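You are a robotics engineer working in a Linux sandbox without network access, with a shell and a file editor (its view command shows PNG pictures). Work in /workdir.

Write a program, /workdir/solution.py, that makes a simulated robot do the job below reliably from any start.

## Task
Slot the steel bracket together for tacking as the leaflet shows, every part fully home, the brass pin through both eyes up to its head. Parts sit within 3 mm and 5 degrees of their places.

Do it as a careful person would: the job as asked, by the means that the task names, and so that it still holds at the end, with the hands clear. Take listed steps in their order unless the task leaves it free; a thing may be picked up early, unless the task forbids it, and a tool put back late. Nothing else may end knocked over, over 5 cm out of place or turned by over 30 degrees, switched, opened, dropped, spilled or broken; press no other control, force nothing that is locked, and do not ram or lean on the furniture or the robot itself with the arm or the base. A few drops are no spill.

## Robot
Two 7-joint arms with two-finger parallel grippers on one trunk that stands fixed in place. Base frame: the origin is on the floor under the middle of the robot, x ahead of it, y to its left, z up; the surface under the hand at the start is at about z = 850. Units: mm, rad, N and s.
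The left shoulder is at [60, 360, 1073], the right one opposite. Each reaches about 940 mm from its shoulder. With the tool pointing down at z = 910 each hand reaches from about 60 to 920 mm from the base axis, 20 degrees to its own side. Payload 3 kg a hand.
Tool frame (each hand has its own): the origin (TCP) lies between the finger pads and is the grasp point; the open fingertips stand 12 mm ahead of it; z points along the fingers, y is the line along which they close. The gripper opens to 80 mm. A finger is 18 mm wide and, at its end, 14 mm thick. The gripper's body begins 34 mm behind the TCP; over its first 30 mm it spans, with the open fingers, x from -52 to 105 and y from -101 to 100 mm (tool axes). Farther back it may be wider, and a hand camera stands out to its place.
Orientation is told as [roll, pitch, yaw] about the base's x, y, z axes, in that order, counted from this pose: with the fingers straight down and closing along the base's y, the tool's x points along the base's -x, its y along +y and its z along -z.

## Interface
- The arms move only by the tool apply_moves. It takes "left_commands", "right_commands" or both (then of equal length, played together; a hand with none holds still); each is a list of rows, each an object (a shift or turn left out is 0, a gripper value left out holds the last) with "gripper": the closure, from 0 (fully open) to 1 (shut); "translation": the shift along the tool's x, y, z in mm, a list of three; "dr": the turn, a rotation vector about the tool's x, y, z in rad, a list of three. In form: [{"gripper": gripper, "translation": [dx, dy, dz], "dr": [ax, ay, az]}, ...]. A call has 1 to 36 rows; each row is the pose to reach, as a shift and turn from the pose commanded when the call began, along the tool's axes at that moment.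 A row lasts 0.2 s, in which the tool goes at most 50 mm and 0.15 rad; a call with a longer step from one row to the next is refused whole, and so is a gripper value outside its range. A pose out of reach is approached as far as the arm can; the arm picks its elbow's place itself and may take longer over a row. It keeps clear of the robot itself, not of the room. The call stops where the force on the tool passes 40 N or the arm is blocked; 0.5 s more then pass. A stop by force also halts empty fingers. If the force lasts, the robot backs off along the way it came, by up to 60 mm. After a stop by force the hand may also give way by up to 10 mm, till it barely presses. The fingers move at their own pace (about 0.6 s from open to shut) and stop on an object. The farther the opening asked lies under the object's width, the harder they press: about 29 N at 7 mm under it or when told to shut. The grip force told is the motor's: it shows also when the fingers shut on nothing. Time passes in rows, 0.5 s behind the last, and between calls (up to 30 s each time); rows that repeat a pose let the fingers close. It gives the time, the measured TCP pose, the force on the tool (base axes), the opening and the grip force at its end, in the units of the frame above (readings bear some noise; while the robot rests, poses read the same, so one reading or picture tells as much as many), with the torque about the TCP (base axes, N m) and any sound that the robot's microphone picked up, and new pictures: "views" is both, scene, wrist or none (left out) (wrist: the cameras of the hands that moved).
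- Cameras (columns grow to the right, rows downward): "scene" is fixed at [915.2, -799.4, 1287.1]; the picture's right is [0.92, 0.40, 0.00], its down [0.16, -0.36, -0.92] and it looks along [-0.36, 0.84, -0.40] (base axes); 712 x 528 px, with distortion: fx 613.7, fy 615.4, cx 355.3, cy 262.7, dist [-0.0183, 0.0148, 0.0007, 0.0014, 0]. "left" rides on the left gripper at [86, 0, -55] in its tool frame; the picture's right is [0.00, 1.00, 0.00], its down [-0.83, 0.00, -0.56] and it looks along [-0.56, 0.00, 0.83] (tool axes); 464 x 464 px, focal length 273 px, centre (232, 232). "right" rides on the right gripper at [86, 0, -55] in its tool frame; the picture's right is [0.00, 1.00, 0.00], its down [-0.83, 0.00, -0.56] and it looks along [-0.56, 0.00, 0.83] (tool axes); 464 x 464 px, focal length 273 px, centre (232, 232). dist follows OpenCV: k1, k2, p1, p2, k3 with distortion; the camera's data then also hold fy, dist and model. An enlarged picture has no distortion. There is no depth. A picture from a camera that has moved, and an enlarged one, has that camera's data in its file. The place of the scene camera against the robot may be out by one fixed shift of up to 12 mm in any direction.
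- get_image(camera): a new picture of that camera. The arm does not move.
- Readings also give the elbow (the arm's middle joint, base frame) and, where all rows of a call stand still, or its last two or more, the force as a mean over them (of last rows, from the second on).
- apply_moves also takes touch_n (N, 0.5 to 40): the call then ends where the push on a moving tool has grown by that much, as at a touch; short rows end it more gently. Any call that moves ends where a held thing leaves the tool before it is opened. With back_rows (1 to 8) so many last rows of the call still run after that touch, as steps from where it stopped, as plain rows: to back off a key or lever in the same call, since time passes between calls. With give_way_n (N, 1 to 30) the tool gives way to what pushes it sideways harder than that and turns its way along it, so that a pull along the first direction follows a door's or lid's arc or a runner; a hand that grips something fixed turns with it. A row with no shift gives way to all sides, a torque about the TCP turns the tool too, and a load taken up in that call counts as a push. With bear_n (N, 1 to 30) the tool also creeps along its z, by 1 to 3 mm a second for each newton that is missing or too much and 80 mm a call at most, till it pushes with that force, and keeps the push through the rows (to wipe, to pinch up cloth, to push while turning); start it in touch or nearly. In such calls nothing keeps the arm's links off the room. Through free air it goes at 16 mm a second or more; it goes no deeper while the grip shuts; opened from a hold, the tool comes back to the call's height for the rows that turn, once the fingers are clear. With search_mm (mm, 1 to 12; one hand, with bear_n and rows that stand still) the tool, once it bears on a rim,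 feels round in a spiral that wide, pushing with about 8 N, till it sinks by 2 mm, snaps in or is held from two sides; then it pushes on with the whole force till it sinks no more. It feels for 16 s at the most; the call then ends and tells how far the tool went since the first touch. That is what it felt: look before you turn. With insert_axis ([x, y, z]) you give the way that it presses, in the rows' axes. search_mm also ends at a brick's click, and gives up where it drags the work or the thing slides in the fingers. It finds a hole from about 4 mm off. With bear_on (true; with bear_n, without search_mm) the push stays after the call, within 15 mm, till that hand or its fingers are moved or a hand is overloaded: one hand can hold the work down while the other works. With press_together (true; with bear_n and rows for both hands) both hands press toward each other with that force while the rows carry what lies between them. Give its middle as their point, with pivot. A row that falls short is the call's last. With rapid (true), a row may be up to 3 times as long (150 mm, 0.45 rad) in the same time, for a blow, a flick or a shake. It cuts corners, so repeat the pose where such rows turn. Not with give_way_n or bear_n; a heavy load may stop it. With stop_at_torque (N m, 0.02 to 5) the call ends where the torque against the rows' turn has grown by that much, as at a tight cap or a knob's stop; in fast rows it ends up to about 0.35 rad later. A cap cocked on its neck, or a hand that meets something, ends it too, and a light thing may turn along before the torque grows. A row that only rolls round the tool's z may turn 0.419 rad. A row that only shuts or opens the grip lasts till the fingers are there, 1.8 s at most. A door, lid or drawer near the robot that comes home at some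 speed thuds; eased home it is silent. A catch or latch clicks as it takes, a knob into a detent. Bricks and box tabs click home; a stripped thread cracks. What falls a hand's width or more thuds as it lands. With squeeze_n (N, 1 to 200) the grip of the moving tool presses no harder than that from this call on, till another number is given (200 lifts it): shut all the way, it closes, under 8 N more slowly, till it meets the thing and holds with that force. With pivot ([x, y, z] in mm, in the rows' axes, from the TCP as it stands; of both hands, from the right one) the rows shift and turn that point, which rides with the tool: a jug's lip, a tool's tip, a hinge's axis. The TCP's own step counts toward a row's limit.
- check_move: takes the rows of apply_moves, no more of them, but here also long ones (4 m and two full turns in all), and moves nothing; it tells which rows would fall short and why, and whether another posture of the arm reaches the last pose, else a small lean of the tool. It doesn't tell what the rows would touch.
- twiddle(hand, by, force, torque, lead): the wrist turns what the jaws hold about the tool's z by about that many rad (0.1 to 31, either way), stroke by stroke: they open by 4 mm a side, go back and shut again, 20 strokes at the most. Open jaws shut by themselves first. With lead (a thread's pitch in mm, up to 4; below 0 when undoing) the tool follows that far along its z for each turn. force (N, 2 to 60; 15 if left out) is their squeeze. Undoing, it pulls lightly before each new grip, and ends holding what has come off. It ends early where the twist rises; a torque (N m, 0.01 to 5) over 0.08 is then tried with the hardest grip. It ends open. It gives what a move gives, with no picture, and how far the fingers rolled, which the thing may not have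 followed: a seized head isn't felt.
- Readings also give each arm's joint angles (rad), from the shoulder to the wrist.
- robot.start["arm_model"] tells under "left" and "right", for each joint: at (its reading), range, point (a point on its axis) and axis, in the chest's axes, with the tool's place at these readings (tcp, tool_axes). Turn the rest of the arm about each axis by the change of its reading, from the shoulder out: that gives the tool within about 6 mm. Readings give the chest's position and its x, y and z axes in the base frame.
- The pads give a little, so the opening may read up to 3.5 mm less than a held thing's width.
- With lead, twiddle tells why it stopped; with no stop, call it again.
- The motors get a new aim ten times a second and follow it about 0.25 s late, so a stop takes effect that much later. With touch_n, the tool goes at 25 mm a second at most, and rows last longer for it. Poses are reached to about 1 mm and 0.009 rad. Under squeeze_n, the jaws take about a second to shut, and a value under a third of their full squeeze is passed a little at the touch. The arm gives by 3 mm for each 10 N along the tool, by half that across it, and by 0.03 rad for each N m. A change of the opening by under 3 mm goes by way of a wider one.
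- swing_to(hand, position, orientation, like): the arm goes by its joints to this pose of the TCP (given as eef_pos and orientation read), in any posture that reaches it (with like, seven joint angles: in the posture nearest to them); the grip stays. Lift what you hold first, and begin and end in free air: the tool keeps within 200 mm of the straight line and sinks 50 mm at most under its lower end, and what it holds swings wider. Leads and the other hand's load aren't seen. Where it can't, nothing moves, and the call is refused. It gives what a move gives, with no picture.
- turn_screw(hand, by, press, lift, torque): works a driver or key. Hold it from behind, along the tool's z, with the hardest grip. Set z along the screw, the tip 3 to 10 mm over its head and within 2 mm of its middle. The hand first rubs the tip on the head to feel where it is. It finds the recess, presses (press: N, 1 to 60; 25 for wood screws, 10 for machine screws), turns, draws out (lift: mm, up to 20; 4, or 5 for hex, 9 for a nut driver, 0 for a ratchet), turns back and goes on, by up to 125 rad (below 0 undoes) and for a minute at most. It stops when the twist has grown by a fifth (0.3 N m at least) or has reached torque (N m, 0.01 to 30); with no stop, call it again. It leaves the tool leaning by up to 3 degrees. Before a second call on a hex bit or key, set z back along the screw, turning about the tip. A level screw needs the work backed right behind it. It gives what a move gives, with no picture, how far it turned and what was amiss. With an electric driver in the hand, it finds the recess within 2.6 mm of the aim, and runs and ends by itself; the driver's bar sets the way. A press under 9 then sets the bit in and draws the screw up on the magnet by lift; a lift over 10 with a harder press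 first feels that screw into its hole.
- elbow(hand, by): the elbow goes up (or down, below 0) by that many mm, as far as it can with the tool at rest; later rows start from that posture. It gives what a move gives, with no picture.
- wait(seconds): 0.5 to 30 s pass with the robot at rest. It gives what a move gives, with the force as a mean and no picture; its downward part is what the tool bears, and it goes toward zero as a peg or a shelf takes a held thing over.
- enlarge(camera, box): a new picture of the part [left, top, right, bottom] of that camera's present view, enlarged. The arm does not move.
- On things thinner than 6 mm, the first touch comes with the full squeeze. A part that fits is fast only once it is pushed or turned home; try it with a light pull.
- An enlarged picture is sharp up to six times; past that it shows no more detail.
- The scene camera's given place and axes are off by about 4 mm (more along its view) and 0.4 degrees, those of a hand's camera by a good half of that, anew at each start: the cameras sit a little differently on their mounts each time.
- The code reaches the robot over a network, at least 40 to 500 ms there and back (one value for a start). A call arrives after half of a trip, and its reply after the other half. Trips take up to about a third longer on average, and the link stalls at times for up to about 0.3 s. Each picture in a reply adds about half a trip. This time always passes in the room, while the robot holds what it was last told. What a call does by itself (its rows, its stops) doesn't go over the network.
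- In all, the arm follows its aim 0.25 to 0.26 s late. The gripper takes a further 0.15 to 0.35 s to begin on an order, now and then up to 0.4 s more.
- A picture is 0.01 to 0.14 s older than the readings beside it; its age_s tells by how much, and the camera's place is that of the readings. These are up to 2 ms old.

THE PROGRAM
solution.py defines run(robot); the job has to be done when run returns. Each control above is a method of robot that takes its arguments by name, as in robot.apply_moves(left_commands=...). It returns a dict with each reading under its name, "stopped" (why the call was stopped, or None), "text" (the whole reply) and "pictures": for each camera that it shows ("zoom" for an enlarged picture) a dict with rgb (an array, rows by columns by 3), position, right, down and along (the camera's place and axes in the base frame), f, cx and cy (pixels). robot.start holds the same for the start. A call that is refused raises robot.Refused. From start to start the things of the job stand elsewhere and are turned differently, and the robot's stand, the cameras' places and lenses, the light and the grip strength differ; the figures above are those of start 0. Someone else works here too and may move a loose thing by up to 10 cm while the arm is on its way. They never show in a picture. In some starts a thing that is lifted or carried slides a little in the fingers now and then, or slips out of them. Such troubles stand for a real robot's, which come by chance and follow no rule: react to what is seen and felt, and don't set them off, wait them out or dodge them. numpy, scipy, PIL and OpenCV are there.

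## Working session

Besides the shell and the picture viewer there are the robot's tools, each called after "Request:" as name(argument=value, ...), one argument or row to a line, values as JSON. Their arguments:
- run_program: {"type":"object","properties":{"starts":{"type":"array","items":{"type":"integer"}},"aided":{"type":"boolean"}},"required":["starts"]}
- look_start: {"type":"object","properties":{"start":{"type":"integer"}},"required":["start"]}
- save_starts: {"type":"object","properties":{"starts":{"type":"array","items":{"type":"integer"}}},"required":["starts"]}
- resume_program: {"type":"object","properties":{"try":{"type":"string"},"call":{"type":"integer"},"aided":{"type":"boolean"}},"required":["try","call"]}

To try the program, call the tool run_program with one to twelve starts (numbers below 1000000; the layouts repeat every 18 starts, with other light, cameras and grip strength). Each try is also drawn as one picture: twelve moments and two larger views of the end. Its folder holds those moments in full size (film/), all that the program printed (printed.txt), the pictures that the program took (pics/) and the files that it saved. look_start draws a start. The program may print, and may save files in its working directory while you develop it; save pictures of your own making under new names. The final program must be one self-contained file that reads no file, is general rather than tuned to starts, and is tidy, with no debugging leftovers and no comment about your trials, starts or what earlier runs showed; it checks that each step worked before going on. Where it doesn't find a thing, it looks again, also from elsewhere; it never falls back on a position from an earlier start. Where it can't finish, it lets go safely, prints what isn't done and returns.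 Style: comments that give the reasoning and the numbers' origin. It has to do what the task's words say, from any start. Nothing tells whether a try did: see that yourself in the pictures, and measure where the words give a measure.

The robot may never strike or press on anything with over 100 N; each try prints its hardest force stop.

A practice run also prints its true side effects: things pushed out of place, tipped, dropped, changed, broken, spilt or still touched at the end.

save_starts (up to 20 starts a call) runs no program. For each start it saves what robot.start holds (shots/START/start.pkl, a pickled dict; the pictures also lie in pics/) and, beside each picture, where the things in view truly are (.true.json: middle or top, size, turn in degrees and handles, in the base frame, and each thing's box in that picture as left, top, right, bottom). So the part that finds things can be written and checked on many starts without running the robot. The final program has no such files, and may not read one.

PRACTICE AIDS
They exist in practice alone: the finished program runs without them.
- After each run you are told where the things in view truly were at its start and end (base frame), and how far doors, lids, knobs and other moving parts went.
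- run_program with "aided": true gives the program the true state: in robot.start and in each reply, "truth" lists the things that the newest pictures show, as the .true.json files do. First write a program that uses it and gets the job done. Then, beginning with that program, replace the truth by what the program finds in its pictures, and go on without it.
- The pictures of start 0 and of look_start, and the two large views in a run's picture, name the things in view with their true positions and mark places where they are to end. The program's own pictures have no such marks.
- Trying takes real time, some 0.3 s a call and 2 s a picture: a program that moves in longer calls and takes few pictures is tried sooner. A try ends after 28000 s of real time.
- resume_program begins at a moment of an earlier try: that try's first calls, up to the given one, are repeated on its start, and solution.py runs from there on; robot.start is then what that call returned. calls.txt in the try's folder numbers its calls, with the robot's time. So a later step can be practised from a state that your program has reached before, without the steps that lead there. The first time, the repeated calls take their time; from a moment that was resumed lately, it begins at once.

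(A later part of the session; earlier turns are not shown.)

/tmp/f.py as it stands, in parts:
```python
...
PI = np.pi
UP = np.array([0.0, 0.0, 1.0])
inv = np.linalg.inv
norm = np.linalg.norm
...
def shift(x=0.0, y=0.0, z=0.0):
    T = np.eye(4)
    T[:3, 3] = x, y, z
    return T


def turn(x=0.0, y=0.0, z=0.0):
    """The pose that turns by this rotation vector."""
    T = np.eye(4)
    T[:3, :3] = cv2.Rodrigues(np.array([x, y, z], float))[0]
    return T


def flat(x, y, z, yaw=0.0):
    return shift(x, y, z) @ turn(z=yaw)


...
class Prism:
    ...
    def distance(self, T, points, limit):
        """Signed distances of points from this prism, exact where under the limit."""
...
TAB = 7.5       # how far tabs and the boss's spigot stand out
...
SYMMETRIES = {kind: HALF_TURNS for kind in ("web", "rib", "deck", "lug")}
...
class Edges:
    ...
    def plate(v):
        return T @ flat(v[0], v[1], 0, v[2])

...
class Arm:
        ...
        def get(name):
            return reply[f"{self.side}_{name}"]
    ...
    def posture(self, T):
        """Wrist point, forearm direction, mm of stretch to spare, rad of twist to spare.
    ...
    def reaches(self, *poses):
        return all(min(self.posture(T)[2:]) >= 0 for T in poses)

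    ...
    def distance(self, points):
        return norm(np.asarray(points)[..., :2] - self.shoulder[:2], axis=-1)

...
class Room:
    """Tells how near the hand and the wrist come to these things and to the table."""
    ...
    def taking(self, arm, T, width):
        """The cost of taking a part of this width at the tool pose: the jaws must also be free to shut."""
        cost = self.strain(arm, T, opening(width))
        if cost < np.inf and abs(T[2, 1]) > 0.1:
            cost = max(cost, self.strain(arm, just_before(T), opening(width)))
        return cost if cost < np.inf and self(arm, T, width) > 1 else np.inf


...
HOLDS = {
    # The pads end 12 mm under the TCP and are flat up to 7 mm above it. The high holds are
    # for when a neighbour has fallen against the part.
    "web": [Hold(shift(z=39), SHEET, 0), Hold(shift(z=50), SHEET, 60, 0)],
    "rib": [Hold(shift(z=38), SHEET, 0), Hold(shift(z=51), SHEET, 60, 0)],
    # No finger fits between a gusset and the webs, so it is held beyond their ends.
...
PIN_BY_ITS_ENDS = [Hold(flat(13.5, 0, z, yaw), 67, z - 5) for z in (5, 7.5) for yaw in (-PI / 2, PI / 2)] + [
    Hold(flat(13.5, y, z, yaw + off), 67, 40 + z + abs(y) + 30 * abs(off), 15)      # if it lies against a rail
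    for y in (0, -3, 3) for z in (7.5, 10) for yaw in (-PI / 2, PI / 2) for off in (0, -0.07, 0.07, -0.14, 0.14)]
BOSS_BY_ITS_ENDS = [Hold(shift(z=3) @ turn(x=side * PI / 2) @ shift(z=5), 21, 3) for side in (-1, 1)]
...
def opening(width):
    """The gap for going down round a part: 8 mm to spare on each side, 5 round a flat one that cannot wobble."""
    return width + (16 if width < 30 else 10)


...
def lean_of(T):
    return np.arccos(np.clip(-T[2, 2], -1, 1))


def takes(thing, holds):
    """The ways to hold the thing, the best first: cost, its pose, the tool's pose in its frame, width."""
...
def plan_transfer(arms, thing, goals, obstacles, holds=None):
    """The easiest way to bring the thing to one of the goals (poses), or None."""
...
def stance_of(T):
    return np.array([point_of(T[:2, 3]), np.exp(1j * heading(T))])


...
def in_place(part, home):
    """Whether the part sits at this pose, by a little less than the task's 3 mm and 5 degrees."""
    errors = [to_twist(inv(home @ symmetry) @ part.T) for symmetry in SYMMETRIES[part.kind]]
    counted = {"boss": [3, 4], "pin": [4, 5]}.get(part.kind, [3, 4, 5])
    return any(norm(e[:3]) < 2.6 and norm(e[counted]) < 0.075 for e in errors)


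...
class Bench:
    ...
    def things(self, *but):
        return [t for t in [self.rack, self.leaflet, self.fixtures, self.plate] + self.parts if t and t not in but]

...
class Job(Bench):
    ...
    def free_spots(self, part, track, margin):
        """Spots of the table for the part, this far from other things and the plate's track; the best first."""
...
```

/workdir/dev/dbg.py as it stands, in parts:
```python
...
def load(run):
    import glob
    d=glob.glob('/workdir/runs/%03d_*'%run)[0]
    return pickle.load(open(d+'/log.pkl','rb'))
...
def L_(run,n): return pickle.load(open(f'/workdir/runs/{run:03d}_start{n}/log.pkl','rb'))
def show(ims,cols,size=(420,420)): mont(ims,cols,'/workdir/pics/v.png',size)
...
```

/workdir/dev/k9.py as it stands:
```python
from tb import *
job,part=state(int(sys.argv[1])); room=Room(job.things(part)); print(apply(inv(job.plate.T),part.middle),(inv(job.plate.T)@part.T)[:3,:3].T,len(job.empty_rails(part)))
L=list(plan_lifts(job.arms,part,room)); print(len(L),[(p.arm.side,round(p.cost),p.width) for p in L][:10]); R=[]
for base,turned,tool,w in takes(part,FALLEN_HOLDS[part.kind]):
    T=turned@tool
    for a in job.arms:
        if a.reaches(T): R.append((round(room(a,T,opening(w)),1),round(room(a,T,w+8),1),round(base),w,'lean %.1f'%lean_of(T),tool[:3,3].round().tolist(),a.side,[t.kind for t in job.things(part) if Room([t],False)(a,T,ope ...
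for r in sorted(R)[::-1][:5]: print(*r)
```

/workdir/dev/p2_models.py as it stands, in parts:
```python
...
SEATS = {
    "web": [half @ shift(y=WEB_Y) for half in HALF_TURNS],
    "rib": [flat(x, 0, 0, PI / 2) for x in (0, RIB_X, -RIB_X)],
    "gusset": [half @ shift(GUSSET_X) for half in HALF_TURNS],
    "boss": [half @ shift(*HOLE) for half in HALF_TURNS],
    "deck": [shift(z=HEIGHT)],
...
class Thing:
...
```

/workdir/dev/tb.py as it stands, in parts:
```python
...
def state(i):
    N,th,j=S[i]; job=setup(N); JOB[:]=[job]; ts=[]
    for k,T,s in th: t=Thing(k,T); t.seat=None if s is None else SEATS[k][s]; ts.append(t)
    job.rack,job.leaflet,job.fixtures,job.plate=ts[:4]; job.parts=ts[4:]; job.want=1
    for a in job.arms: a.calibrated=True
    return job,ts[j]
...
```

```bash
cd /workdir/dev; for s in 200; do grep -n -A28 "DROPPED" ../runs/031_start$s/notes.txt | cut -c1-150 | head -40; done; echo; grep -n -A40 "INJECT deck" ../runs/031_start206/notes.txt | grep -v "sight rack\|\] rack\|\] plate" | cut -c1-150; cat tb.py
```

```text
17:[13] DROPPED boss [701.1 -89.8 968.3] [0.000 0.000 0.000] None
18-[13] SETBACK the boss is not where it was
19-[17] rack [637.8 66.3] -0.78 0.61
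20-[17] plate [725.8 -229.0] 0.89
21-[17] sight rack [-0.5 2.2 0.2 -0.000 0.000 -0.002] 0.59 exposure 3.15
22-[20] examined boss 3 [680.1 -101.2 861.7] [0.055 -0.015 1.0] 0.21
23-[20]   or fallen [691.6 -91.6 863.6] [0.9 0.3 0.4] 0.27
24-[20]    TRUTH False err [-15.7 -15.0 0.069] h11 t0 mine t0
25-[22] stray [700.0 -90.0] 2 boss [701.0 -89.1 857.8] [0.002 -0.001 1.0] 0.75
26-[22] park right 0.60 [440.0 -60.0 850.0] 0.04
27-[23] sight boss [0.4 -0.3 -0.000 -0.000 -0.000 -0.000] 0.61 exposure 0.17
28-[23] gripped boss 22.80 [-0.2 0.4 -0.1 0.001 0.001 -0.001] [0.010 -0.060 0.020]
29-[24]    TRUE in tool frame [-1.2 -1.2 -0.7] tilt 2
30-[24] load boss [0.3 -0.098 0.3 0.000 0.001 -0.000] 0.45
31-[24] set down boss [1.9 -0.9 -0.3 0.000 -0.002 -0.002]
32-[25] sight boss [2.1 -0.2 0.001 0.000 -0.001 -0.000] 0.76 exposure 0.17
33-[25] hook right [ 78.+42.j -66.+75.j   1. +0.j] [0.8 0.5 3.1 0.085]
34-[26] sight plate [-1.1 -0.060 -0.3 -0.000 -0.000 0.003] 0.83 exposure 0.51
35-[26] hooked 8.27 [-3.2 -0.2 7.6]
36-[26] towed 7.37 [3.5 6.4 15.1] None
37-[27] sight plate [-5.2 23.8 -0.3 -0.000 -0.000 -0.3] 0.79 exposure 0.42
38-[32]   own [-1.4 0.2 4.0 0.001 0.000 0.002] 0.87
39-[32]   own [1.2 2.0 3.1 0.000 0.002 0.002] 0.85
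40-[32]   own [1.9 2.2 3.0 -0.001 0.001 0.003] 0.84
41-[32]   own [4.6 -1.2 2.4 0.003 -0.000 0.002] 0.81
42-[32]   own [2.3 -3.5 4.1 0.002 -0.001 0.003] 0.87
43-[32] mount left 5 [2.2 -0.4 4.1 0.000 0.001 -0.001]
44-[32] hook left [ 78.+42.j -41.+91.j   1. +0.j] [-0.2 0.5 3.1 0.085]
45-[33] sight plate [0.1 -0.3 0.086 0.000 0.000 -0.003] 0.80 exposure 0.50
--
57:[37] DROPPED web [505.9 -3.4 990.9] [0.000 0.000 0.000] None
58-[37] SETBACK the web is not where it was
59-[41] rack [639.6 68.2] -0.78 0.52
60-[41] plate [514.3 -196.0] 0.88
61-[41] sight rack [-0.8 -0.4 0.2 -0.000 0.000 -0.004] 0.59 exposure 3.13
62-[44] examined boss 3 [443.1 -60.1 858.0] [-0.001 0.002 1.0] 0.75
63-[44]    TRUTH True err [0.063 0.9 0.2] h11 t0 mine t0
64-[47] examined web 3 [510.1 -12.1 865.8] [0.004 -0.056 1.0] 0.00
65-[47]   or fallen [507.9 -0.5 878.9] [0.5 0.5 0.7] 0.76
66-[47]    TRUTH True err [-0.011 1.7 -0.4] h46 t48 mine t48

162:[103] INJECT deck carry 0.45
163-[103] DROPPED deck [584.9 -95.6 948.5] [0.000 0.000 0.000] None
164-[103] SETBACK the deck is not where it was
168-[110] examined deck 3 [596.4 -118.3 859.9] [0.026 -0.057 1.0] 0.00
169-[110]   or fallen [617.3 -133.2 865.9] [0.3 -0.2 0.9] 0.74
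170-[110]    TRUTH True err [-0.6 -0.8 -0.3] h20 t19 mine t19
171-[110] PLAN deck right 15.35 0.09
172-[111] sight deck [0.2 0.057 -0.003 0.000 0.002 0.000] 0.72 exposure 0.61
173-[111] gripped deck 55.80 [1.1 0.2 -0.6 -0.001 0.001 -0.003] [0.3 -0.2 0.030]
174-[112]    TRUE in tool frame [-1.7 -0.6 0.039] tilt 1
175-[113]    TRUE in tool frame [-1.7 -0.6 0.047] tilt 1
176-[113] load deck [0.1 0.2 -0.049 0.004 0.000 -0.003] 0.71
177-[113] sight plate [0.4 0.2 0.5 0.000 -0.000 0.001] 0.85 exposure 0.26
178-[114]    TRUE in tool frame [-1.6 -0.4 -0.1] tilt 0
179-[115]    TRUE in tool frame [-1.6 -0.4 -0.1] tilt 0
180-[115] load deck [0.016 -0.045 -0.031 0.004 0.000 0.000] 0.73
181-[115] sight plate [0.1 -0.2 0.4 0.000 0.000 -0.001] 0.87 exposure 0.25
182-[115] touch -0.35 [0.2 0.2 -0.3 0.001 0.001 -0.003] [-0.2 -0.7 -2.6] True
183-[116] sight plate [-0.3 -0.022 0.6 0.000 0.000 0.000] 0.87 exposure 0.31
184-[117] sight deck [-0.2 0.2 -0.017 -0.000 0.003 -0.002] 0.78 exposure 0.55
185-[117] seated deck [-0.2 0.2 -0.017 -0.000 0.003 -0.002]
186-[117] PLAN lug right 0.08 0.00
187-[118] sight lug [0.010 -3.6 0.003 -0.023 0.001 -0.1] 0.43 exposure 0.16
188-[118] gripped lug 6.60 [-1.0 0.3 0.019 -0.008 -0.005 -0.015] [1.1 0.9 0.6]
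189-[120] load lug [-0.1 0.2 0.1 0.001 -0.000 0.000] 0.53
190-[120] sight plate [-0.1 -0.096 0.4 -0.000 -0.000 -0.000] 0.77 exposure 0.41
191-[120] sight deck [-0.1 -0.029 -0.009 0.000 -0.000 -0.001] 0.78 exposure 0.57
192-[122] load lug [-0.071 -0.000 0.056 0.000 -0.000 0.000] 0.55
193-[122] sight plate [0.3 -0.058 0.3 -0.000 -0.000 0.000] 0.71 exposure 0.37
194-[122] sight deck [0.3 0.012 -0.019 0.000 -0.002 -0.002] 0.78 exposure 0.53
195-[122] touch 6.99 [-1.2 0.9 7.0 -0.003 -0.000 0.006] [0.4 0.7 0.6] True
196-[122] search [-0.022 0.6 -0.3 -0.006 -0.011 0.004] [-1.6 -0.8 6.8] and): it sank and bears again, or is held from two sides; the com
197-[123] sight plate [-0.079 0.4 0.6 -0.000 -0.000 0.000] 0.76 exposure 0.41
198-[123] sight deck [0.2 0.2 -0.003 -0.000 0.000 0.004] 0.72 exposure 0.51
199-[124] sight lug [-0.024 0.4 -0.004 0.001 -0.000 -0.000] 0.65 exposure 0.16
200-[124] seated lug [-0.024 0.4 -0.004 0.001 -0.000 -0.000]
201-[124] PLAN lug right 1.50 0.00
202-[125] sight lug [-7.2 5.6 0.000 0.026 -0.001 -0.031] 0.36 exposure 0.17
from gen import *
import signal
dbg.settle=lambda p,s,T,o:(T,0)
_ho=Job.hand_over
def ho(self,a,b): self.want=SHEET; _ho(self,a,b)
Job.hand_over=ho
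def ex(self,part):
    if part.kind in FALLEN_HOLDS: part.T=rest(self,part,T=part.T)
Job.examine=ex; Job.nudge_pin=lambda s,a,p,seat:s.plate.T@seat
S=[s for k in (0,1) for s in pickle.load(open(f'/workdir/dev/fall{k}.pkl','rb'))]
try: S+=pickle.load(open('/workdir/dev/fallreal.pkl','rb'))
except Exception: pass
def state(i):
    N,th,j=S[i]; job=setup(N); JOB[:]=[job]; ts=[]
    for k,T,s in th: t=Thing(k,T); t.seat=None if s is None else SEATS[k][s]; ts.append(t)
    job.rack,job.leaflet,job.fixtures,job.plate=ts[:4]; job.parts=ts[4:]; job.want=1
    for a in job.arms: a.calibrated=True
    return job,ts[j]
def alarm(*a): raise Stuck('cpu')
def draw(job,part,r=110):
    H=relief(job.bodies(part),part.middle[:2]-r,2*r); im=np.dstack([np.clip(40+(H-850)**.6*17,0,255)]*3).astype(np.uint8)
    for p in part.points: im[int(p[1]-part.middle[1]+r),int(p[0]-part.middle[0]+r)]=(255,np.clip((p[2]-850)*5,0,255),0)
    return im[::-1].copy()
if __name__=='__main__':
    signal.signal(signal.SIGALRM,alarm)
    if os.environ.get('NOPUSH'): Job.plan_push=lambda s,p:None
    for i in eval(sys.argv[1]):
        job,part=state(i); NOTES.clear(); t0=time.time(); signal.alarm(int(os.environ.get('CPU',90))); res='LOOP'
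        head='%d %s z%.0f t%.0f'%(i,part.kind,part.middle[2]-850,np.degrees(np.arccos(abs((part.T@part.shape[0].frame)[2,2]))))
        try:
            for _ in range(9):
                job.install(job.to_do()[0])
                if part.seat is not None or (part.T[2,2]>.99 and part.kind not in('deck','pin')): res='ok'; break
        except (Trouble,Stuck) as e: res='FAIL '+str(e)[:20]
        signal.alarm(0)
        print(head,''.join(dict(PLAN='i',PUSH='P',STAN='S',park='b',hook='t',LAYO='L')[n[:4]] for n in NOTES if n[:4] in('PLAN','PUSH','STAN','park','LAYO') or n[:5]=='hook '),res,'%.0fs'%(time.time()-t0),flush=True)
```

```bash
cd /workdir/dev; sed -n 66,90p ../runs/031_start200/notes.txt | grep -v "sight rack\|\] rack\|\] plate"| cut -c1-150; echo; sed -n 202,225p ../runs/031_start206/notes.txt | grep -v "sight rack\|\] rack\|\] plate"| cut -c1-150; for s in 207 212 210; do echo $s; grep -n "DROPPED\|SETBACK" ../runs/031_start$s/notes.txt | cut -c1-120 | tail -10 | head -5; done
```

```text
[47]    TRUTH True err [-0.011 1.7 -0.4] h46 t48 mine t48
[47] SETBACK no hand gets at a fallen web
[51] SETBACK no hand gets at a fallen web
[55] SETBACK no hand gets at a fallen web
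[59] SETBACK no hand gets at a fallen web
[63] SETBACK no hand gets at a fallen web
[67] SETBACK no hand gets at a fallen web

[125] sight lug [-7.2 5.6 0.000 0.026 -0.001 -0.031] 0.36 exposure 0.17
[125] SETBACK the lug is not where it was
[132] examined lug 3 [589.5 -121.9 861.7] [-0.008 -0.037 1.0] 0.00
[132]   or fallen [609.8 -73.2 872.6] [0.7 -0.7 -0.1] 0.30
[132]    TRUTH False err [897.5 -1764.8 861.8] h-824 t33 mine t0
[135] stray [632.0 -82.0] 3 lug [609.9 -72.2 870.1] [0.7 -0.7 -0.1] 0.31
[138] stray [622.0 -236.0] 3 lug [626.0 -243.6 930.3] [0.8 -0.6 -0.055] 0.28
[141] stray [540.0 -30.0] 3 lug [547.7 -20.9 883.2] [-0.7 0.8 0.062] 0.33
[144] stray [666.0 -172.0] 3 lug [676.6 -201.4 847.2] [-0.3 1.0 0.054] 0.00
[147] stray [574.0 -130.0] 3 lug [623.5 -114.1 888.9] [-0.7 0.7 0.2] 0.31
[150] stray [596.0 -166.0] 3 lug [581.0 -153.7 867.4] [-0.7 0.7 -0.008] 0.28
[153] stray [504.0 -120.0] 3 lug [453.2 -66.2 879.7] [0.7 -0.7 -0.078] 0.33
[156] stray [526.0 -190.0] 3 lug [490.2 -192.7 887.2] [0.7 -0.7 0.003] 0.32
[159] stray [574.0 -60.0] 3 lug [612.5 -99.2 880.1] [0.7 0.6 -0.4] 0.29
[159] survey: a lug is not to be seen
[166] stray [674.0 -44.0] 3 lug [651.6 -34.3 866.6] [0.7 -0.7 0.031] 0.32
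[169] stray [510.0 -66.0] 3 lug [532.1 -33.8 888.7] [-0.4 0.9 -0.3] 0.34
[172] stray [722.0 -82.0] 3 lug [733.2 -70.9 867.8] [0.4 -0.9 -0.1] 0.25
207
162:[94] SETBACK the boss is not where it was
170:[103] SETBACK there is no way to move a boss aside
174:[107] SETBACK there is no way to move a boss aside
178:[111] SETBACK there is no way to move a boss aside
182:[115] SETBACK there is no way to move a boss aside
212
46:[29] SETBACK the web is not where it was
138:[89] DROPPED gusset [530.9 -95.9 966.5] [0.000 0.000 0.000] None
139:[89] SETBACK the gusset is not where it was
166:[104] DROPPED boss [536.6 -270.7 960.3] [0.000 0.000 0.000] None
167:[104] SETBACK the boss is not where it was
210
243:[158] SETBACK no hand gets at the pin
247:[162] SETBACK no hand gets at the pin
251:[166] SETBACK no hand gets at the pin
255:[170] SETBACK no hand gets at the pin
259:[174] SETBACK no hand gets at the pin
```

```bash
cd /workdir/dev; cat > n9.py <<'E'
from dbg import *
out=pickle.load(open('fallreal.pkl','rb'))[:6]; ims=[]
for s,i,kind,near in((200,50,'web',(508,0)),(207,106,'boss',(579,-439)),(212,-1,'boss',(534,-270)),(210,-1,'pin',(610,98))):
    L=L_(31,s); th=[(k,T) for k,T,_ in L[i]['things']]
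    if s==200: ims+=[L[j]['rgb'] for j in (44,45,46)]
    if s==207: ims+=[L[102]['rgb']]
    if s==210: ims+=[L[j]['rgb'] for j in (156,157)]
    del L
    idx=min((n for n,(k,T) in enumerate(th) if k==kind),key=lambda n:norm(th[n][1][:2,3]-near)); plate=th[3][1]
    def seat(k,T): return next((n for n,S in enumerate(SEATS.get(k,[])) if in_place(Thing(k,T),plate@S)),None)
    out.append((s%18,[(k,T,seat(k,T)) for k,T in th],idx)); print(s,[k[0]+str(seat(k,T))[0] for k,T in th]); print((inv(th[0][1])@th[idx][1])[:3], (inv(plate)@th[idx][1])[:3,2:].T)
pickle.dump(out,open('fallreal.pkl','wb')); show(ims,3)
E
python3 n9.py; sed -n 1,133p p2_models.py | sed -n 40,133p
```

```text
200 ['rN', 'lN', 'fN', 'pN', 'wN', 'wN', 'rN', 'rN', 'rN', 'gN', 'gN', 'lN', 'lN', 'dN', 'pN', 'bN', 'bN']
[[   1.      -0.003   -0.002  -43.427]
 [   0.004    0.669    0.744 -141.36 ]
 [  -0.001   -0.744    0.669   16.938]] [[  -0.047   -0.742    0.669]
 [ 133.867 -142.592   20.92 ]]
207 ['rN', 'lN', 'fN', 'pN', 'w0', 'w1', 'r1', 'r0', 'r2', 'g0', 'g1', 'lN', 'lN', 'dN', 'pN', 'b0', 'bN']
[[   0.723    0.691   -0.008  320.888]
 [   0.691   -0.723    0.    -338.045]
 [  -0.006   -0.006   -1.       1.45 ]] [[  0.004  -0.009  -1.   ]
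 [168.256 120.294   5.505]]
212 ['rN', 'lN', 'fN', 'pN', 'w1', 'w0', 'r1', 'r2', 'r0', 'g0', 'g1', 'lN', 'lN', 'dN', 'pN', 'bN', 'bN']
[[   0.526   -0.851   -0.007  224.255]
 [   0.85     0.526   -0.023 -273.043]
 [   0.023    0.006    1.       4.007]] [[ -0.023  -0.01    1.   ]
 [ 18.049 -39.267   7.841]]
210 ['rN', 'lN', 'fN', 'pN', 'w1', 'w0', 'r0', 'r2', 'r1', 'g1', 'g0', 'l0', 'l1', 'd0', 'pN', 'b0', 'b1']
[[ -1.     -0.009   0.027 -16.83 ]
 [  0.009  -1.      0.009  37.732]
 [  0.026   0.009   1.      1.078]] [[  0.016  -0.023   1.   ]
 [ 27.486 300.121   5.085]]
ALONG_X = turn(y=PI / 2)
SHAPES = {
    # z = 0 on its upper face
    "plate": [Prism(rectangle(200, 130), -SLAB, 0, WEB_SLOTS
                    + [rectangle(23, 7, s * GUSSET_X) for s in (-1, 1)]
                    + [circle(17, *s * HOLE) for s in (-1, 1)], step=3.0)],
    "web": sheet(mirrored(tab(TAB_X, 16, 0, -1) + [(60, 0), (60, HEIGHT)] + WEB_TOP[::-1])),
    "rib": sheet(mirrored(notch(WEB_Y, 0, 1) + [(52, 0), (52, 10), (28, HEIGHT)])),
    # x = 0 in the middle of its tab, the toe toward +x
    "gusset": sheet([(-19, 0)] + tab(0, 22, 0, -1) + [(21, 0), (21, 17.6), (-5, 44), (-19, 44)]),
    "lug": sheet([(-20, 0)] + tab(0, 20, 0, -1) + [(20, 0)] + LUG_TOP, [circle(13, 0, EYE)]),
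    # z = 0 on its lower face
    "deck": [Prism(rectangle(124, 56), 0, SLAB,
                   WEB_SLOTS + [rectangle(7, 21, s * LUG_X) for s in (-1, 1)])],
    # z = 0 at the shoulder, the spigot below
    "boss": [Prism(circle(24), 0, 13.5, [circle(11, n=16)]), Prism(circle(16, n=16), -TAB, 0)],
    # x = 0 at the shoulder, the shank along +x; its last 6 mm are a cone
    "pin": [Prism(circle(19.5), -19.4, 0, frame=ALONG_X, across=1.5),
            Prism(circle(11.6), 0, 41, frame=ALONG_X, across=1.5, ends=()),
            Prism(circle(7.5, n=12), 45, 47, frame=ALONG_X, step=1.0, ends=(1,))],
}

# The rack has z = 0 on its board. A row of long parts and a row of short ones
# stand between wooden rails, 45 mm apart; the deck lies on two battens.
BOARD = 12.0
RACK_HALF = (120.0, 170.0)
LONG_X, SHORT_X, FIRST_Y, PITCH = -45.0, 80.0, -145.0, 45.0
RACKED = (
    [("web", shift(LONG_X, FIRST_Y + PITCH * i, TAB)) for i in (0, 1)]
    + [("rib", shift(LONG_X, FIRST_Y + PITCH * i, 0)) for i in (2, 3, 4)]
    + [("gusset", shift(SHORT_X, FIRST_Y + PITCH * i, TAB)) for i in (0, 1)]
    + [("lug", shift(SHORT_X, FIRST_Y + PITCH * i, TAB)) for i in (2, 3)]
    + [("deck", shift(LONG_X, 105, 10)), ("pin", flat(86, 147, 10, PI))])
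RAIL_LENGTH = {"web": 100, "rib": 90, "gusset": 36, "lug": 36}
SHAPES["rack"] = (
    [block(2 * RACK_HALF[0], 2 * RACK_HALF[1], -BOARD, 0, step=5.0)]
    + [block(RAIL_LENGTH[kind], 5, 0, 12, T[0, 3], T[1, 3] + side * 6, step=5.0)
       for kind, T in RACKED if kind in RAIL_LENGTH for side in (-1, 1)]
    + [block(8, 40, 0, 10, LONG_X + side * 45, 105, step=5.0) for side in (-1, 1)]
    + [Prism(rectangle(32, 32, SHORT_X, y), 0, 8, [circle(18, SHORT_X, y)]) for y in (37, 93)])
# The leaflet is an A3 sheet that leans back by 27 degrees; its frame is in the middle of
# its foot line, with y toward its back.
LEAFLET_FACE = turn(x=PI / 2 - 0.47)
SHAPES["leaflet"] = [Prism(rectangle(420, 297, 0, 148.5), -2, 0, frame=LEAFLET_FACE, step=8.0)]
# The bare table, in the rack's frame: from its edges at this x and y to the leaflet, and to the
# bench's own clamp and work, which are up to 195 mm high. The hands keep out of there, and
# away from the monitor that hangs beyond the rack's far end.
EDGE_X, EDGE_Y, FIXTURES_X = -130.0, -450.0, 425.0
SHAPES["fixtures"] = [block(300, 330, -BOARD, 195 - BOARD, FIXTURES_X + 150, -15, step=15.0),
                      block(600, 100, 150, 560, step=30.0).moved(flat(-225, 585, 0, -0.35))]
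SHAPES["kit"] = joined([(SHAPES["rack"], np.eye(4))] + [(SHAPES[kind], T) for kind, T in RACKED])

# The leaflet's steps: each kind of part with its seats in the plate's frame. The
# bracket looks the same after half a turn, so the pin may go in from either end.
HALF_TURNS = [turn(), turn(z=PI)]
SEATS = {
    "web": [half @ shift(y=WEB_Y) for half in HALF_TURNS],
    "rib": [flat(x, 0, 0, PI / 2) for x in (0, RIB_X, -RIB_X)],
    "gusset": [half @ shift(GUSSET_X) for half in HALF_TURNS],
    "boss": [half @ shift(*HOLE) for half in HALF_TURNS],
    "deck": [shift(z=HEIGHT)],
    "lug": [flat(x, 0, HEIGHT + SLAB, PI / 2) for x in (LUG_X, -LUG_X)],
    "pin": [half @ shift(-LUG_X - SHEET / 2, 0, HEIGHT + SLAB + EYE) for half in HALF_TURNS],
}
COUNT = {"web": 2, "rib": 3, "gusset": 2, "boss": 2, "deck": 1, "lug": 2, "pin": 1}
# The turns after which a part fits its seat again.
SYMMETRIES = {kind: HALF_TURNS for kind in ("web", "rib", "deck", "lug")}
SYMMETRIES.update(gusset=[turn()], pin=[turn()], boss=[turn(z=k * PI / 12) for k in range(24)])


class Thing:
    def __init__(self, kind, T):
        self.kind, self.shape, self.T = kind, SHAPES[kind], T
        self.seat = None        # one of SEATS, once it is home
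        self.origin = T         # where it was last taken from
        self.edges = np.vstack([prism.edges[:, :3] for prism in self.shape])

    @property
    def body(self):
        return self.shape, self.T

    @property
    def points(self):
        return apply(self.T, self.edges)

    @property
    def middle(self):
        return apply(self.T, (self.edges.min(0) + self.edges.max(0)) / 2)

    @property
    def place(self):
        return self.T[:3, 3]
```

View /workdir/pics/v.png

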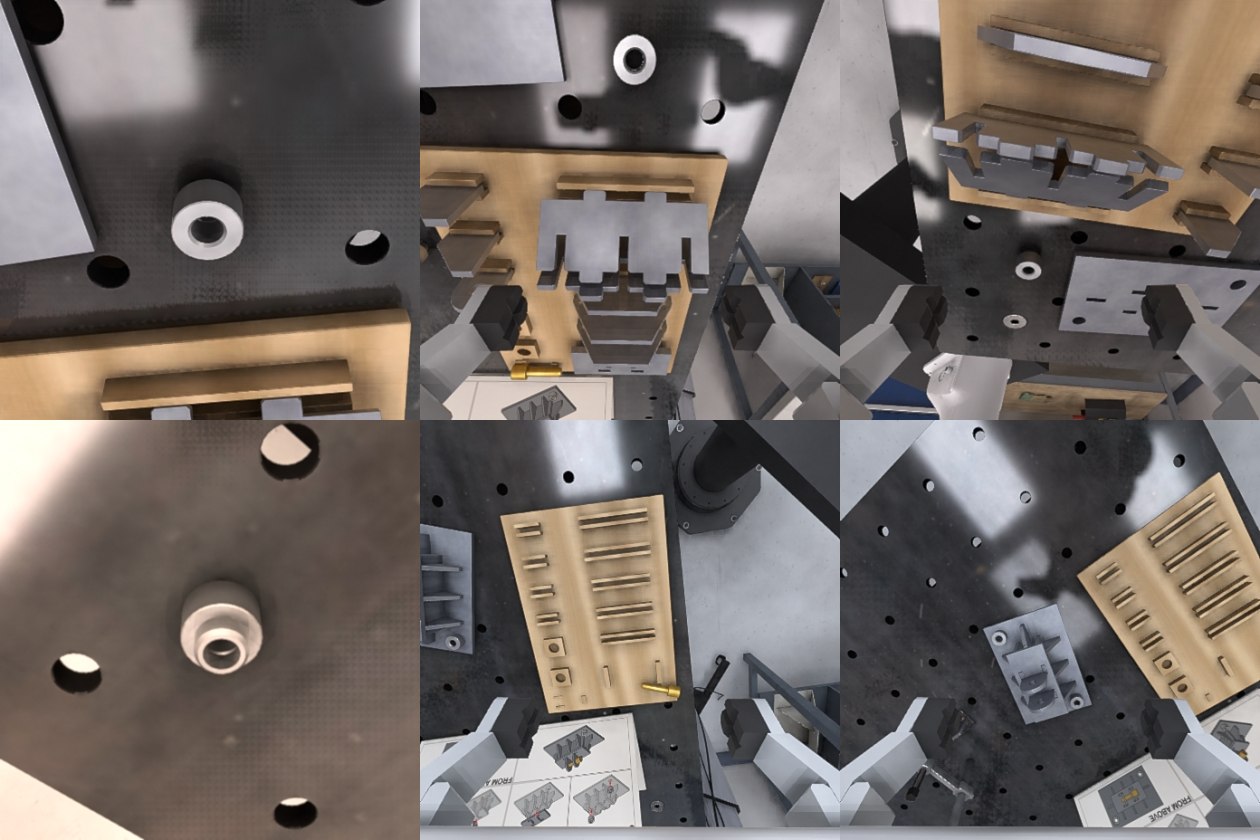

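```bash
cd /workdir/dev; sed -n 225,243p ../runs/031_start210/notes.txt | grep -v "sight rack\|\] rack\|\] plate"| cut -c1-150; cat > k10.py <<'E'
from tb import *
job,boss=state(int(sys.argv[1])); room=Room(job.things(boss)); t0=time.time()
print(boss.T, job.rack.T[:2,3], job.plate.T[:2,3])
H=HOLDS[boss.kind]+(BOSS_BY_ITS_ENDS if boss.kind=='boss' else PIN_BY_ITS_ENDS)
L=[(b,turned,tool,w,a) for b,turned,tool,w in takes(boss,H) for a in job.arms if room.taking(a,turned@tool,w)<np.inf]
print(len(takes(boss,H)),len(L),time.time()-t0)
print(sorted(collections.Counter((round(lean_of(t@tool),1),a.side,w) for b,t,tool,w,a in L).items()))
print(list(itertools.islice(job.free_spots(boss,stance_of(job.plate.T)[None],50),6)))
R=[]
for base,turned,tool,w in takes(boss,H):
    T=turned@tool
    for a in job.arms:
        if a.reaches(T) and not L: R.append((round(room(a,T,opening(w)),1),round(room(a,T,w+8),1),round(base),w,'lean %.1f'%lean_of(T),tool[:3,3].round().tolist(),a.side))
for r in sorted(R,key=lambda r:-r[1])[:5]: print(*r)
E
export OMP_NUM_THREADS=1; (python3 k10.py 127 > /tmp/o1 2>&1; python3 k9.py 126 >> /tmp/o1 2>&1) & (python3 k10.py 128 > /tmp/o2 2>&1; python3 k10.py 129 >> /tmp/o2 2>&1); wait; cat /tmp/o1 /tmp/o2 | sed 's/np.float64//g' | cut -c1-700
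```

```text
[142]   or fallen [622.5 64.6 872.7] [-0.078 0.3 0.9] 0.00
[142]    TRUTH True err [-32.1 -111.5 -7.6] h21 t85 mine t2
[142] SETBACK no hand gets at the pin
[146] SETBACK no hand gets at the pin
[150] SETBACK no hand gets at the pin
[154] SETBACK no hand gets at the pin
[158] SETBACK no hand gets at the pin
[[   1.      -0.005   -0.008  578.164]
 [  -0.005   -1.       0.006 -440.309]
 [  -0.008   -0.006   -1.     863.505]
 [   0.       0.       0.       1.   ]] [582.057  25.768] [ 659.374 -250.083]
3024 590 4.750369548797607
[(((0.1), 'right', 24), 82), (((0.2), 'right', 24), 80), (((0.3), 'right', 24), 91), (((0.4), 'right', 24), 100), (((0.5), 'right', 24), 67), (((0.6), 'right', 24), 62), (((0.7), 'right', 24), 36), (((0.8), 'right', 24), 34), (((0.9), 'right', 24), 38)]
[array([ 550., -410.,  850.]), array([ 530., -460.,  850.]), array([ 500., -400.,  850.]), array([ 530., -350.,  850.]), array([ 450., -390.,  850.]), array([ 480., -340.,  850.])]
[ 132.683 -161.143   37.636] [[-0.998  0.063 -0.001]
 [-0.041 -0.667 -0.744]
 [-0.047 -0.742  0.669]] 2
0 []
-2.6 -3.2 31 65 lean 0.7 [32.0, -12.0, 25.0] left ['rack', 'web']
-2.6 -3.2 31 65 lean 0.7 [32.0, -12.0, 25.0] left ['rack', 'web']
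-2.6 -3.2 29 65 lean 0.7 [32.0, -10.0, 25.0] left ['rack', 'web']
-2.6 -3.2 29 65 lean 0.7 [32.0, -10.0, 25.0] left ['rack', 'web']
-2.6 -3.6 42 65 lean 0.8 [27.0, -13.0, 25.0] right ['rack', 'plate', 'web']
[[   0.973   -0.231   -0.022  535.231]
 [   0.231    0.973   -0.012 -271.77 ]
 [   0.024    0.007    1.     865.841]
 [   0.       0.       0.       1.   ]] [569.255  79.921] [ 513.41  -234.467]
3274 0 9.37306809425354
[]
[array([ 540., -360.,  850.]), array([ 490., -370.,  850.]), array([ 680., -240.,  850.]), array([ 670., -170.,  850.]), array([ 350., -260.,  850.]), array([ 440., -110.,  850.])]
-2.7 -1.9 0 24 lean 0.0 [0.0, 0.0, 14.0] right
-2.7 -1.9 0 24 lean 0.0 [0.0, 0.0, 14.0] right
-2.7 -2.0 3 24 lean 0.0 [0.0, 0.0, 18.0] right
-2.7 -2.0 3 24 lean 0.0 [0.0, 0.0, 18.0] right
-2.6 -2.0 4 24 lean 0.1 [0.0, 0.0, 18.0] right
[[ -0.671  -0.741   0.025 586.834]
 [  0.741  -0.671  -0.014 -23.345]
 [  0.027   0.009   1.    863.085]
 [  0.      0.      0.      1.   ]] [570.48  -61.285] [ 693.029 -305.392]
588 0 1.095980167388916
[]
[array([ 740., -140.,  850.]), array([ 380., -180.,  850.]), array([ 420., -230.,  850.]), array([ 460., -270.,  850.]), array([ 500., -310.,  850.]), array([ 330., -190.,  850.])]
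-5.6 -4.9 3 67 lean 0.0 [14.0, 0.0, 8.0] right
-5.6 -4.9 3 67 lean 0.0 [14.0, 0.0, 8.0] left
-5.6 -4.9 3 67 lean 0.0 [14.0, 0.0, 8.0] right
-5.6 -4.9 3 67 lean 0.0 [14.0, 0.0, 8.0] left
-5.6 -4.9 48 67 lean 0.0 [14.0, 0.0, 8.0] right
```

```bash
cd /workdir/dev; grep -n -A22 "INJECT pin" ../runs/031_start210/notes.txt | grep -v "sight rack\|\] rack\|\] plate"| cut -c1-150; grep -n "def recognise" -A75 p4_find.py; grep -n "def brass_at" -B2 -A60 p4_find.py | head -120
```

```text
218:[135] INJECT pin carry 0.89
219-[135] DROPPED pin [583.5 -7.9 995.4] [0.000 0.000 0.000] None
220-[135] SETBACK the pin is not where it was
224-[142] examined pin 3 [586.9 -23.5 863.1] [0.024 -0.014 1.0] 0.39
225-[142]   or fallen [622.5 64.6 872.7] [-0.078 0.3 0.9] 0.00
226-[142]    TRUTH True err [-32.1 -111.5 -7.6] h21 t85 mine t2
227-[142] SETBACK no hand gets at the pin
231-[146] SETBACK no hand gets at the pin
235-[150] SETBACK no hand gets at the pin
239-[154] SETBACK no hand gets at the pin
228:def recognise_pin(pictures, spot, others):
229-    """The pin lies where the pictures agree that all of its surface is brass, and nothing around it."""
230-    pin = Thing("pin", np.eye(4))
231-    surface = pin.edges[::11] - pin.middle
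232-    halo = surface * (1.2, 1.6, 1.6)
233-    points = np.mgrid[-75:76:3, -75:76:3, 0:110:3].reshape(3, 51 * 51, -1).T + [*spot[:2], TABLE_Z]
234-    middles = points.reshape(-1, 3)[np.argsort(-brass_at(pictures, points).ravel())[:1500:5]]
235-    # A guess holds the middle, the pitch and the yaw. The best ones are varied by ever less.
236-    guesses = np.array([(*middle, 0, k * PI / 12) for middle in middles for k in range(24)])
237-    changes = np.array(list(itertools.product((0, -1, 1), repeat=5))) * [1, 1, 1, 0.04, 0.04]
238-    for spread in (4, 3, 2.2, 1.6, 1.1, 0.7, 0):
239-        turns = Rotation.from_euler("yz", guesses[:, 3:]).as_matrix()
240-        filled, spilled = (brass_at(pictures, shell @ turns.transpose(0, 2, 1) + guesses[:, None, :3]).mean(1)
241-                           for shell in (surface, halo))
242-        best = guesses[np.argsort(0.7 * spilled - filled)[:20]]
243-        guesses = (best[:, None] + spread * changes).reshape(-1, 5)
244-    x, y, z, pitch, yaw = best[np.abs(best[:, 4] - best[0, 4]) < 0.5].mean(0)
245-    T = flat(x, y, z, yaw) @ turn(y=pitch) @ shift(*-pin.middle)
246-    T, quality = fit(pictures, pin.shape, T, others, (2, 2, 2, 0, 0.05, 0.05))
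247-    return T, max(quality, FOUND) if filled.max() > 0.6 else 0.0
248-
249-
250:def recognise_boss(pictures, spot, others):
251-    """A boss stands on its spigot or on its head, or it lies on its side, level or with the spigot down."""
252-    shape, found = SHAPES["boss"], []
253-    poses = [shift(z=TAB), shift(z=13.5) @ turn(x=PI)] + [
254-        flat(0, 0, 12, k * PI / 12) @ turn(y=tilt) @ shift(z=-3) for k in range(24) for tilt in (PI / 2, 1.2)]
255-    for floor, pose in itertools.product(np.unique(relief(others, spot[:2] - 12, 24).round())[:4], poses):
256-        T = shift(*spot[:2], floor) @ pose
257-        found.append(search(pictures, shape, T, others, in_plane(T, UP, 11, 0), 1.4))
258-    found.sort(key=lambda f: -f[1])
259-    # It may rest a little aslant, on the edge of something, or lie between two of the yaws.
260-    found = [fit(pictures, shape, T, others, (2, 2, 2, 0, 0, 0), (1, 1, 1, 0.08, 0.08, 0.08)) for T, _ in found[:4]]
261-    found += [settle(pictures, shape, T, others) for T, _ in found if abs(T[2, 2]) < 0.5]
262-    return max(found, key=lambda f: f[1])
263-
264-
265:def recognise(pictures, kind, spot, square, others):
266-    """The resting pose of such a part near the spot that suits the pictures best, and its support."""
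267-    if kind == "pin":
268-        return recognise_pin(pictures, spot, others)
269-    if kind == "boss":
270-        return recognise_boss(pictures, spot, others)
271-    guesses = []
272-    for T in landings(pictures, kind, spot, square, others):
273-        if all(norm(to_twist(inv(guess) @ T) * [1, 1, 1, 30, 30, 30]) > 7 for guess in guesses):
274-            guesses.append(T)
275-        if len(guesses) == 15:
276-            break
277-    found = [settle(pictures, SHAPES[kind], T, others) for T in guesses]
278-    return max(((T, quality * possible(SHAPES[kind], T, others)) for T, quality in found), key=lambda f: f[1])
279-
280-
214-
215-
216:def brass_at(pictures, points):
217-    """The share of the pictures that show brass at each of these points (rows by columns by 3)."""
218-    share = 0
219-    for picture in pictures:
220-        red, green, blue = cv2.split(np.log(cv2.GaussianBlur(picture.rgb, (0, 0), 1.0).astype(np.float32) + 6))
221-        # Above the picture's median, this tint is 0.25 to 0.45 on the pin and under 0.15 on wood and steel.
222-        tint = 2 * green - red - blue
223-        brass = np.pad(np.clip((tint - np.median(tint) - 0.15) / 0.1, 0, 1)[1:-1, 1:-1], 1)
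224-        share = share + picture.sample(picture.project(points), brass) / len(pictures)
225-    return share
226-
227-
228-def recognise_pin(pictures, spot, others):
229-    """The pin lies where the pictures agree that all of its surface is brass, and nothing around it."""
230-    pin = Thing("pin", np.eye(4))
231-    surface = pin.edges[::11] - pin.middle
232-    halo = surface * (1.2, 1.6, 1.6)
233-    points = np.mgrid[-75:76:3, -75:76:3, 0:110:3].reshape(3, 51 * 51, -1).T + [*spot[:2], TABLE_Z]
234-    middles = points.reshape(-1, 3)[np.argsort(-brass_at(pictures, points).ravel())[:1500:5]]
235-    # A guess holds the middle, the pitch and the yaw. The best ones are varied by ever less.
236-    guesses = np.array([(*middle, 0, k * PI / 12) for middle in middles for k in range(24)])
237-    changes = np.array(list(itertools.product((0, -1, 1), repeat=5))) * [1, 1, 1, 0.04, 0.04]
238-    for spread in (4, 3, 2.2, 1.6, 1.1, 0.7, 0):
239-        turns = Rotation.from_euler("yz", guesses[:, 3:]).as_matrix()
240-        filled, spilled = (brass_at(pictures, shell @ turns.transpose(0, 2, 1) + guesses[:, None, :3]).mean(1)
241-                           for shell in (surface, halo))
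242-        best = guesses[np.argsort(0.7 * spilled - filled)[:20]]
243-        guesses = (best[:, None] + spread * changes).reshape(-1, 5)
244-    x, y, z, pitch, yaw = best[np.abs(best[:, 4] - best[0, 4]) < 0.5].mean(0)
245-    T = flat(x, y, z, yaw) @ turn(y=pitch) @ shift(*-pin.middle)
246-    T, quality = fit(pictures, pin.shape, T, others, (2, 2, 2, 0, 0.05, 0.05))
247-    return T, max(quality, FOUND) if filled.max() > 0.6 else 0.0
248-
249-
250-def recognise_boss(pictures, spot, others):
251-    """A boss stands on its spigot or on its head, or it lies on its side, level or with the spigot down."""
252-    shape, found = SHAPES["boss"], []
253-    poses = [shift(z=TAB), shift(z=13.5) @ turn(x=PI)] + [
254-        flat(0, 0, 12, k * PI / 12) @ turn(y=tilt) @ shift(z=-3) for k in range(24) for tilt in (PI / 2, 1.2)]
255-    for floor, pose in itertools.product(np.unique(relief(others, spot[:2] - 12, 24).round())[:4], poses):
256-        T = shift(*spot[:2], floor) @ pose
257-        found.append(search(pictures, shape, T, others, in_plane(T, UP, 11, 0), 1.4))
258-    found.sort(key=lambda f: -f[1])
259-    # It may rest a little aslant, on the edge of something, or lie between two of the yaws.
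260-    found = [fit(pictures, shape, T, others, (2, 2, 2, 0, 0, 0), (1, 1, 1, 0.08, 0.08, 0.08)) for T, _ in found[:4]]
261-    found += [settle(pictures, shape, T, others) for T, _ in found if abs(T[2, 2]) < 0.5]
262-    return max(found, key=lambda f: f[1])
263-
264-
265-def recognise(pictures, kind, spot, square, others):
266-    """The resting pose of such a part near the spot that suits the pictures best, and its support."""
267-    if kind == "pin":
268-        return recognise_pin(pictures, spot, others)
269-    if kind == "boss":
270-        return recognise_boss(pictures, spot, others)
271-    guesses = []
272-    for T in landings(pictures, kind, spot, square, others):
273-        if all(norm(to_twist(inv(guess) @ T) * [1, 1, 1, 30, 30, 30]) > 7 for guess in guesses):
274-            guesses.append(T)
275-        if len(guesses) == 15:
276-            break
```

```bash
cd /workdir/dev; for f in ../runs/02[2-9]_start*/notes.txt ../runs/03*_start*/notes.txt; do awk -v f=${f:8:12} '/INJECT/{inj=1} /DROPPED/{ if(!inj) print f,$1,$3,$4,$5,$6; inj=0}' $f; done | awk '{printf "%s; ", $0}'; echo; cat > k11.py <<'E'
from tb import *
job,boss=state(127); self=job; track=stance_of(job.plate.T)[None]
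def stand(thing, spot):
    goals = [shift(*spot) @ turn(z=yaw) @ shift(z=8 * abs(tilt)) @ turn(y=tilt) @ shift(z=TAB)
             for yaw in np.arange(24) * PI / 12 for tilt in ([0] if thing.T[2, 2] > 0.8 else [-0.25, 0.25])]
    return plan_transfer(self.arms, thing, goals, self.things(boss))
room=Room(job.things(boss))
for spot in itertools.islice(self.free_spots(boss, track, 50), 0,6,4):
    bearing = min(self.arms, key=lambda arm: arm.distance(spot)).bearing(spot)
    for off in (0, 1.57):
        t0=time.time()
        lying = flat(*spot + 12 * UP, bearing + off) @ turn(y=-PI / 2)
        a=stand(Thing("boss", lying), spot); t1=time.time()
        b=plan_transfer(self.arms, boss, [lying @ symmetry for symmetry in SYMMETRIES["boss"]], self.things(boss),HOLDS["boss"] + BOSS_BY_ITS_ENDS)
        print(spot,off,a and a.cost,b and b.cost,round(t1-t0),round(time.time()-t1),flush=True)
        R=set()
        for base,turned,tool,w in takes(boss,HOLDS['boss']):
            if lean_of(turned@tool)>.65 and room.taking(job.arms[0],turned@tool,w)<np.inf:
                for s in SYMMETRIES['boss']:
                    T=lying@s@tool
                    if lean_of(T)<.9: R.add((round(room(job.arms[0],T,34),1),round(lean_of(T),2),*np.round(job.arms[0].posture(T)[2:],1),*tool[:3,3].round()))
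        print(np.array(sorted(R)[::-1][:4]))
E
OMP_NUM_THREADS=1 timeout 100 python3 k11.py
```

```text
022_start66/ [81] rib [535.0 -34.0 974.5]; 022_start70/ [26] web [665.2 -232.4 994.0]; 023_start110 [46] rib [500.9 -109.1 974.5]; 023_start117 [18] boss [814.8 -87.3 959.4]; 023_start117 [39] web [731.4 -247.5 928.3]; 023_start117 [47] web [703.6 -222.8 983.5]; 023_start123 [13] boss [586.5 -221.7 957.1]; 023_start123 [93] boss [760.3 10.1 954.9]; 023_start124 [18] web [434.9 -76.9 984.7]; 023_start124 [50] rib [497.0 -10.3 974.4]; 023_start124 [72] gusset [526.9 -166.7 965.3]; 026_start126 [31] web [435.2 16.3 987.7]; 026_start126 [93] rib [501.4 52.7 991.4]; 026_start126 [126] gusset [560.0 145.4 965.5]; 026_start131 [13] boss [429.7 -68.6 969.0]; 026_start136 [20] web [694.4 -230.1 925.7]; 030_start139 [21] boss [513.3 -28.2 982.8]; 030_start149 [44] rib [486.0 -55.9 972.9]; 030_start4/n [112] boss [850.8 -3.6 957.3]; 030_start6/n [16] boss [770.2 -195.2 966.8]; 030_start6/n [48] web [470.0 -198.4 925.5]; 031_start139 [21] boss [679.7 -312.8 967.7]; 031_start139 [47] boss [881.7 29.9 968.3]; 031_start139 [119] gusset [628.7 -63.7 965.8]; 031_start200 [37] web [505.9 -3.4 990.9]; 031_start205 [96] boss [493.6 -99.4 961.2]; 031_start205 [112] boss [565.8 -151.8 961.5]; 031_start205 [129] deck [623.9 212.2 947.6]; 031_start205 [173] lug [481.4 34.7 1036.8]; 031_start215 [84] gusset [511.6 -106.7 964.1]; 
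[ 550. -410.  850.] 0 None None 1 4
[[ -6.4    0.7  130.6    0.3   -5.     0.    -3.  ]
 [ -8.5    0.74 127.6    0.1   -5.     0.    -3.  ]
 [ -8.6    0.74 127.6    0.5   -5.     0.    -3.  ]
 [-15.5    0.79 112.2    0.3   -5.     0.    -3.  ]]
[ 550. -410.  850.] 1.57 20.724567313008148 None 1 3
[[ -8.5    0.74 201.9   -0.3   -5.     0.    -3.  ]
 [ -8.6    0.7  162.7   -0.4   -5.     0.    -3.  ]
 [ -9.4    0.74 131.7   -0.1   -5.     0.    -3.  ]
 [-15.5    0.79 169.3   -0.4   -5.     0.    -3.  ]]
[ 450. -390.  850.] 0 None None 1 3
[[ -6.4    0.7  180.     0.3   -5.     0.    -3.  ]
 [ -8.5    0.74 183.5    0.5   -5.     0.    -3.  ]
 [ -8.5    0.74 183.5    0.    -5.     0.    -3.  ]
 [-15.5    0.79 198.4    0.3   -5.     0.    -3.  ]]
[ 450. -390.  850.] 1.57 20.712139094085916 None 1 4
[[ -6.4    0.7   69.7   -0.3   -5.     0.    -3.  ]
 [ -8.5    0.74 107.6   -0.4   -5.     0.    -3.  ]
 [ -8.5    0.74  40.5    0.    -5.     0.    -3.  ]
 [-15.5    0.79  77.6   -0.3   -5.     0.    -3.  ]]
```

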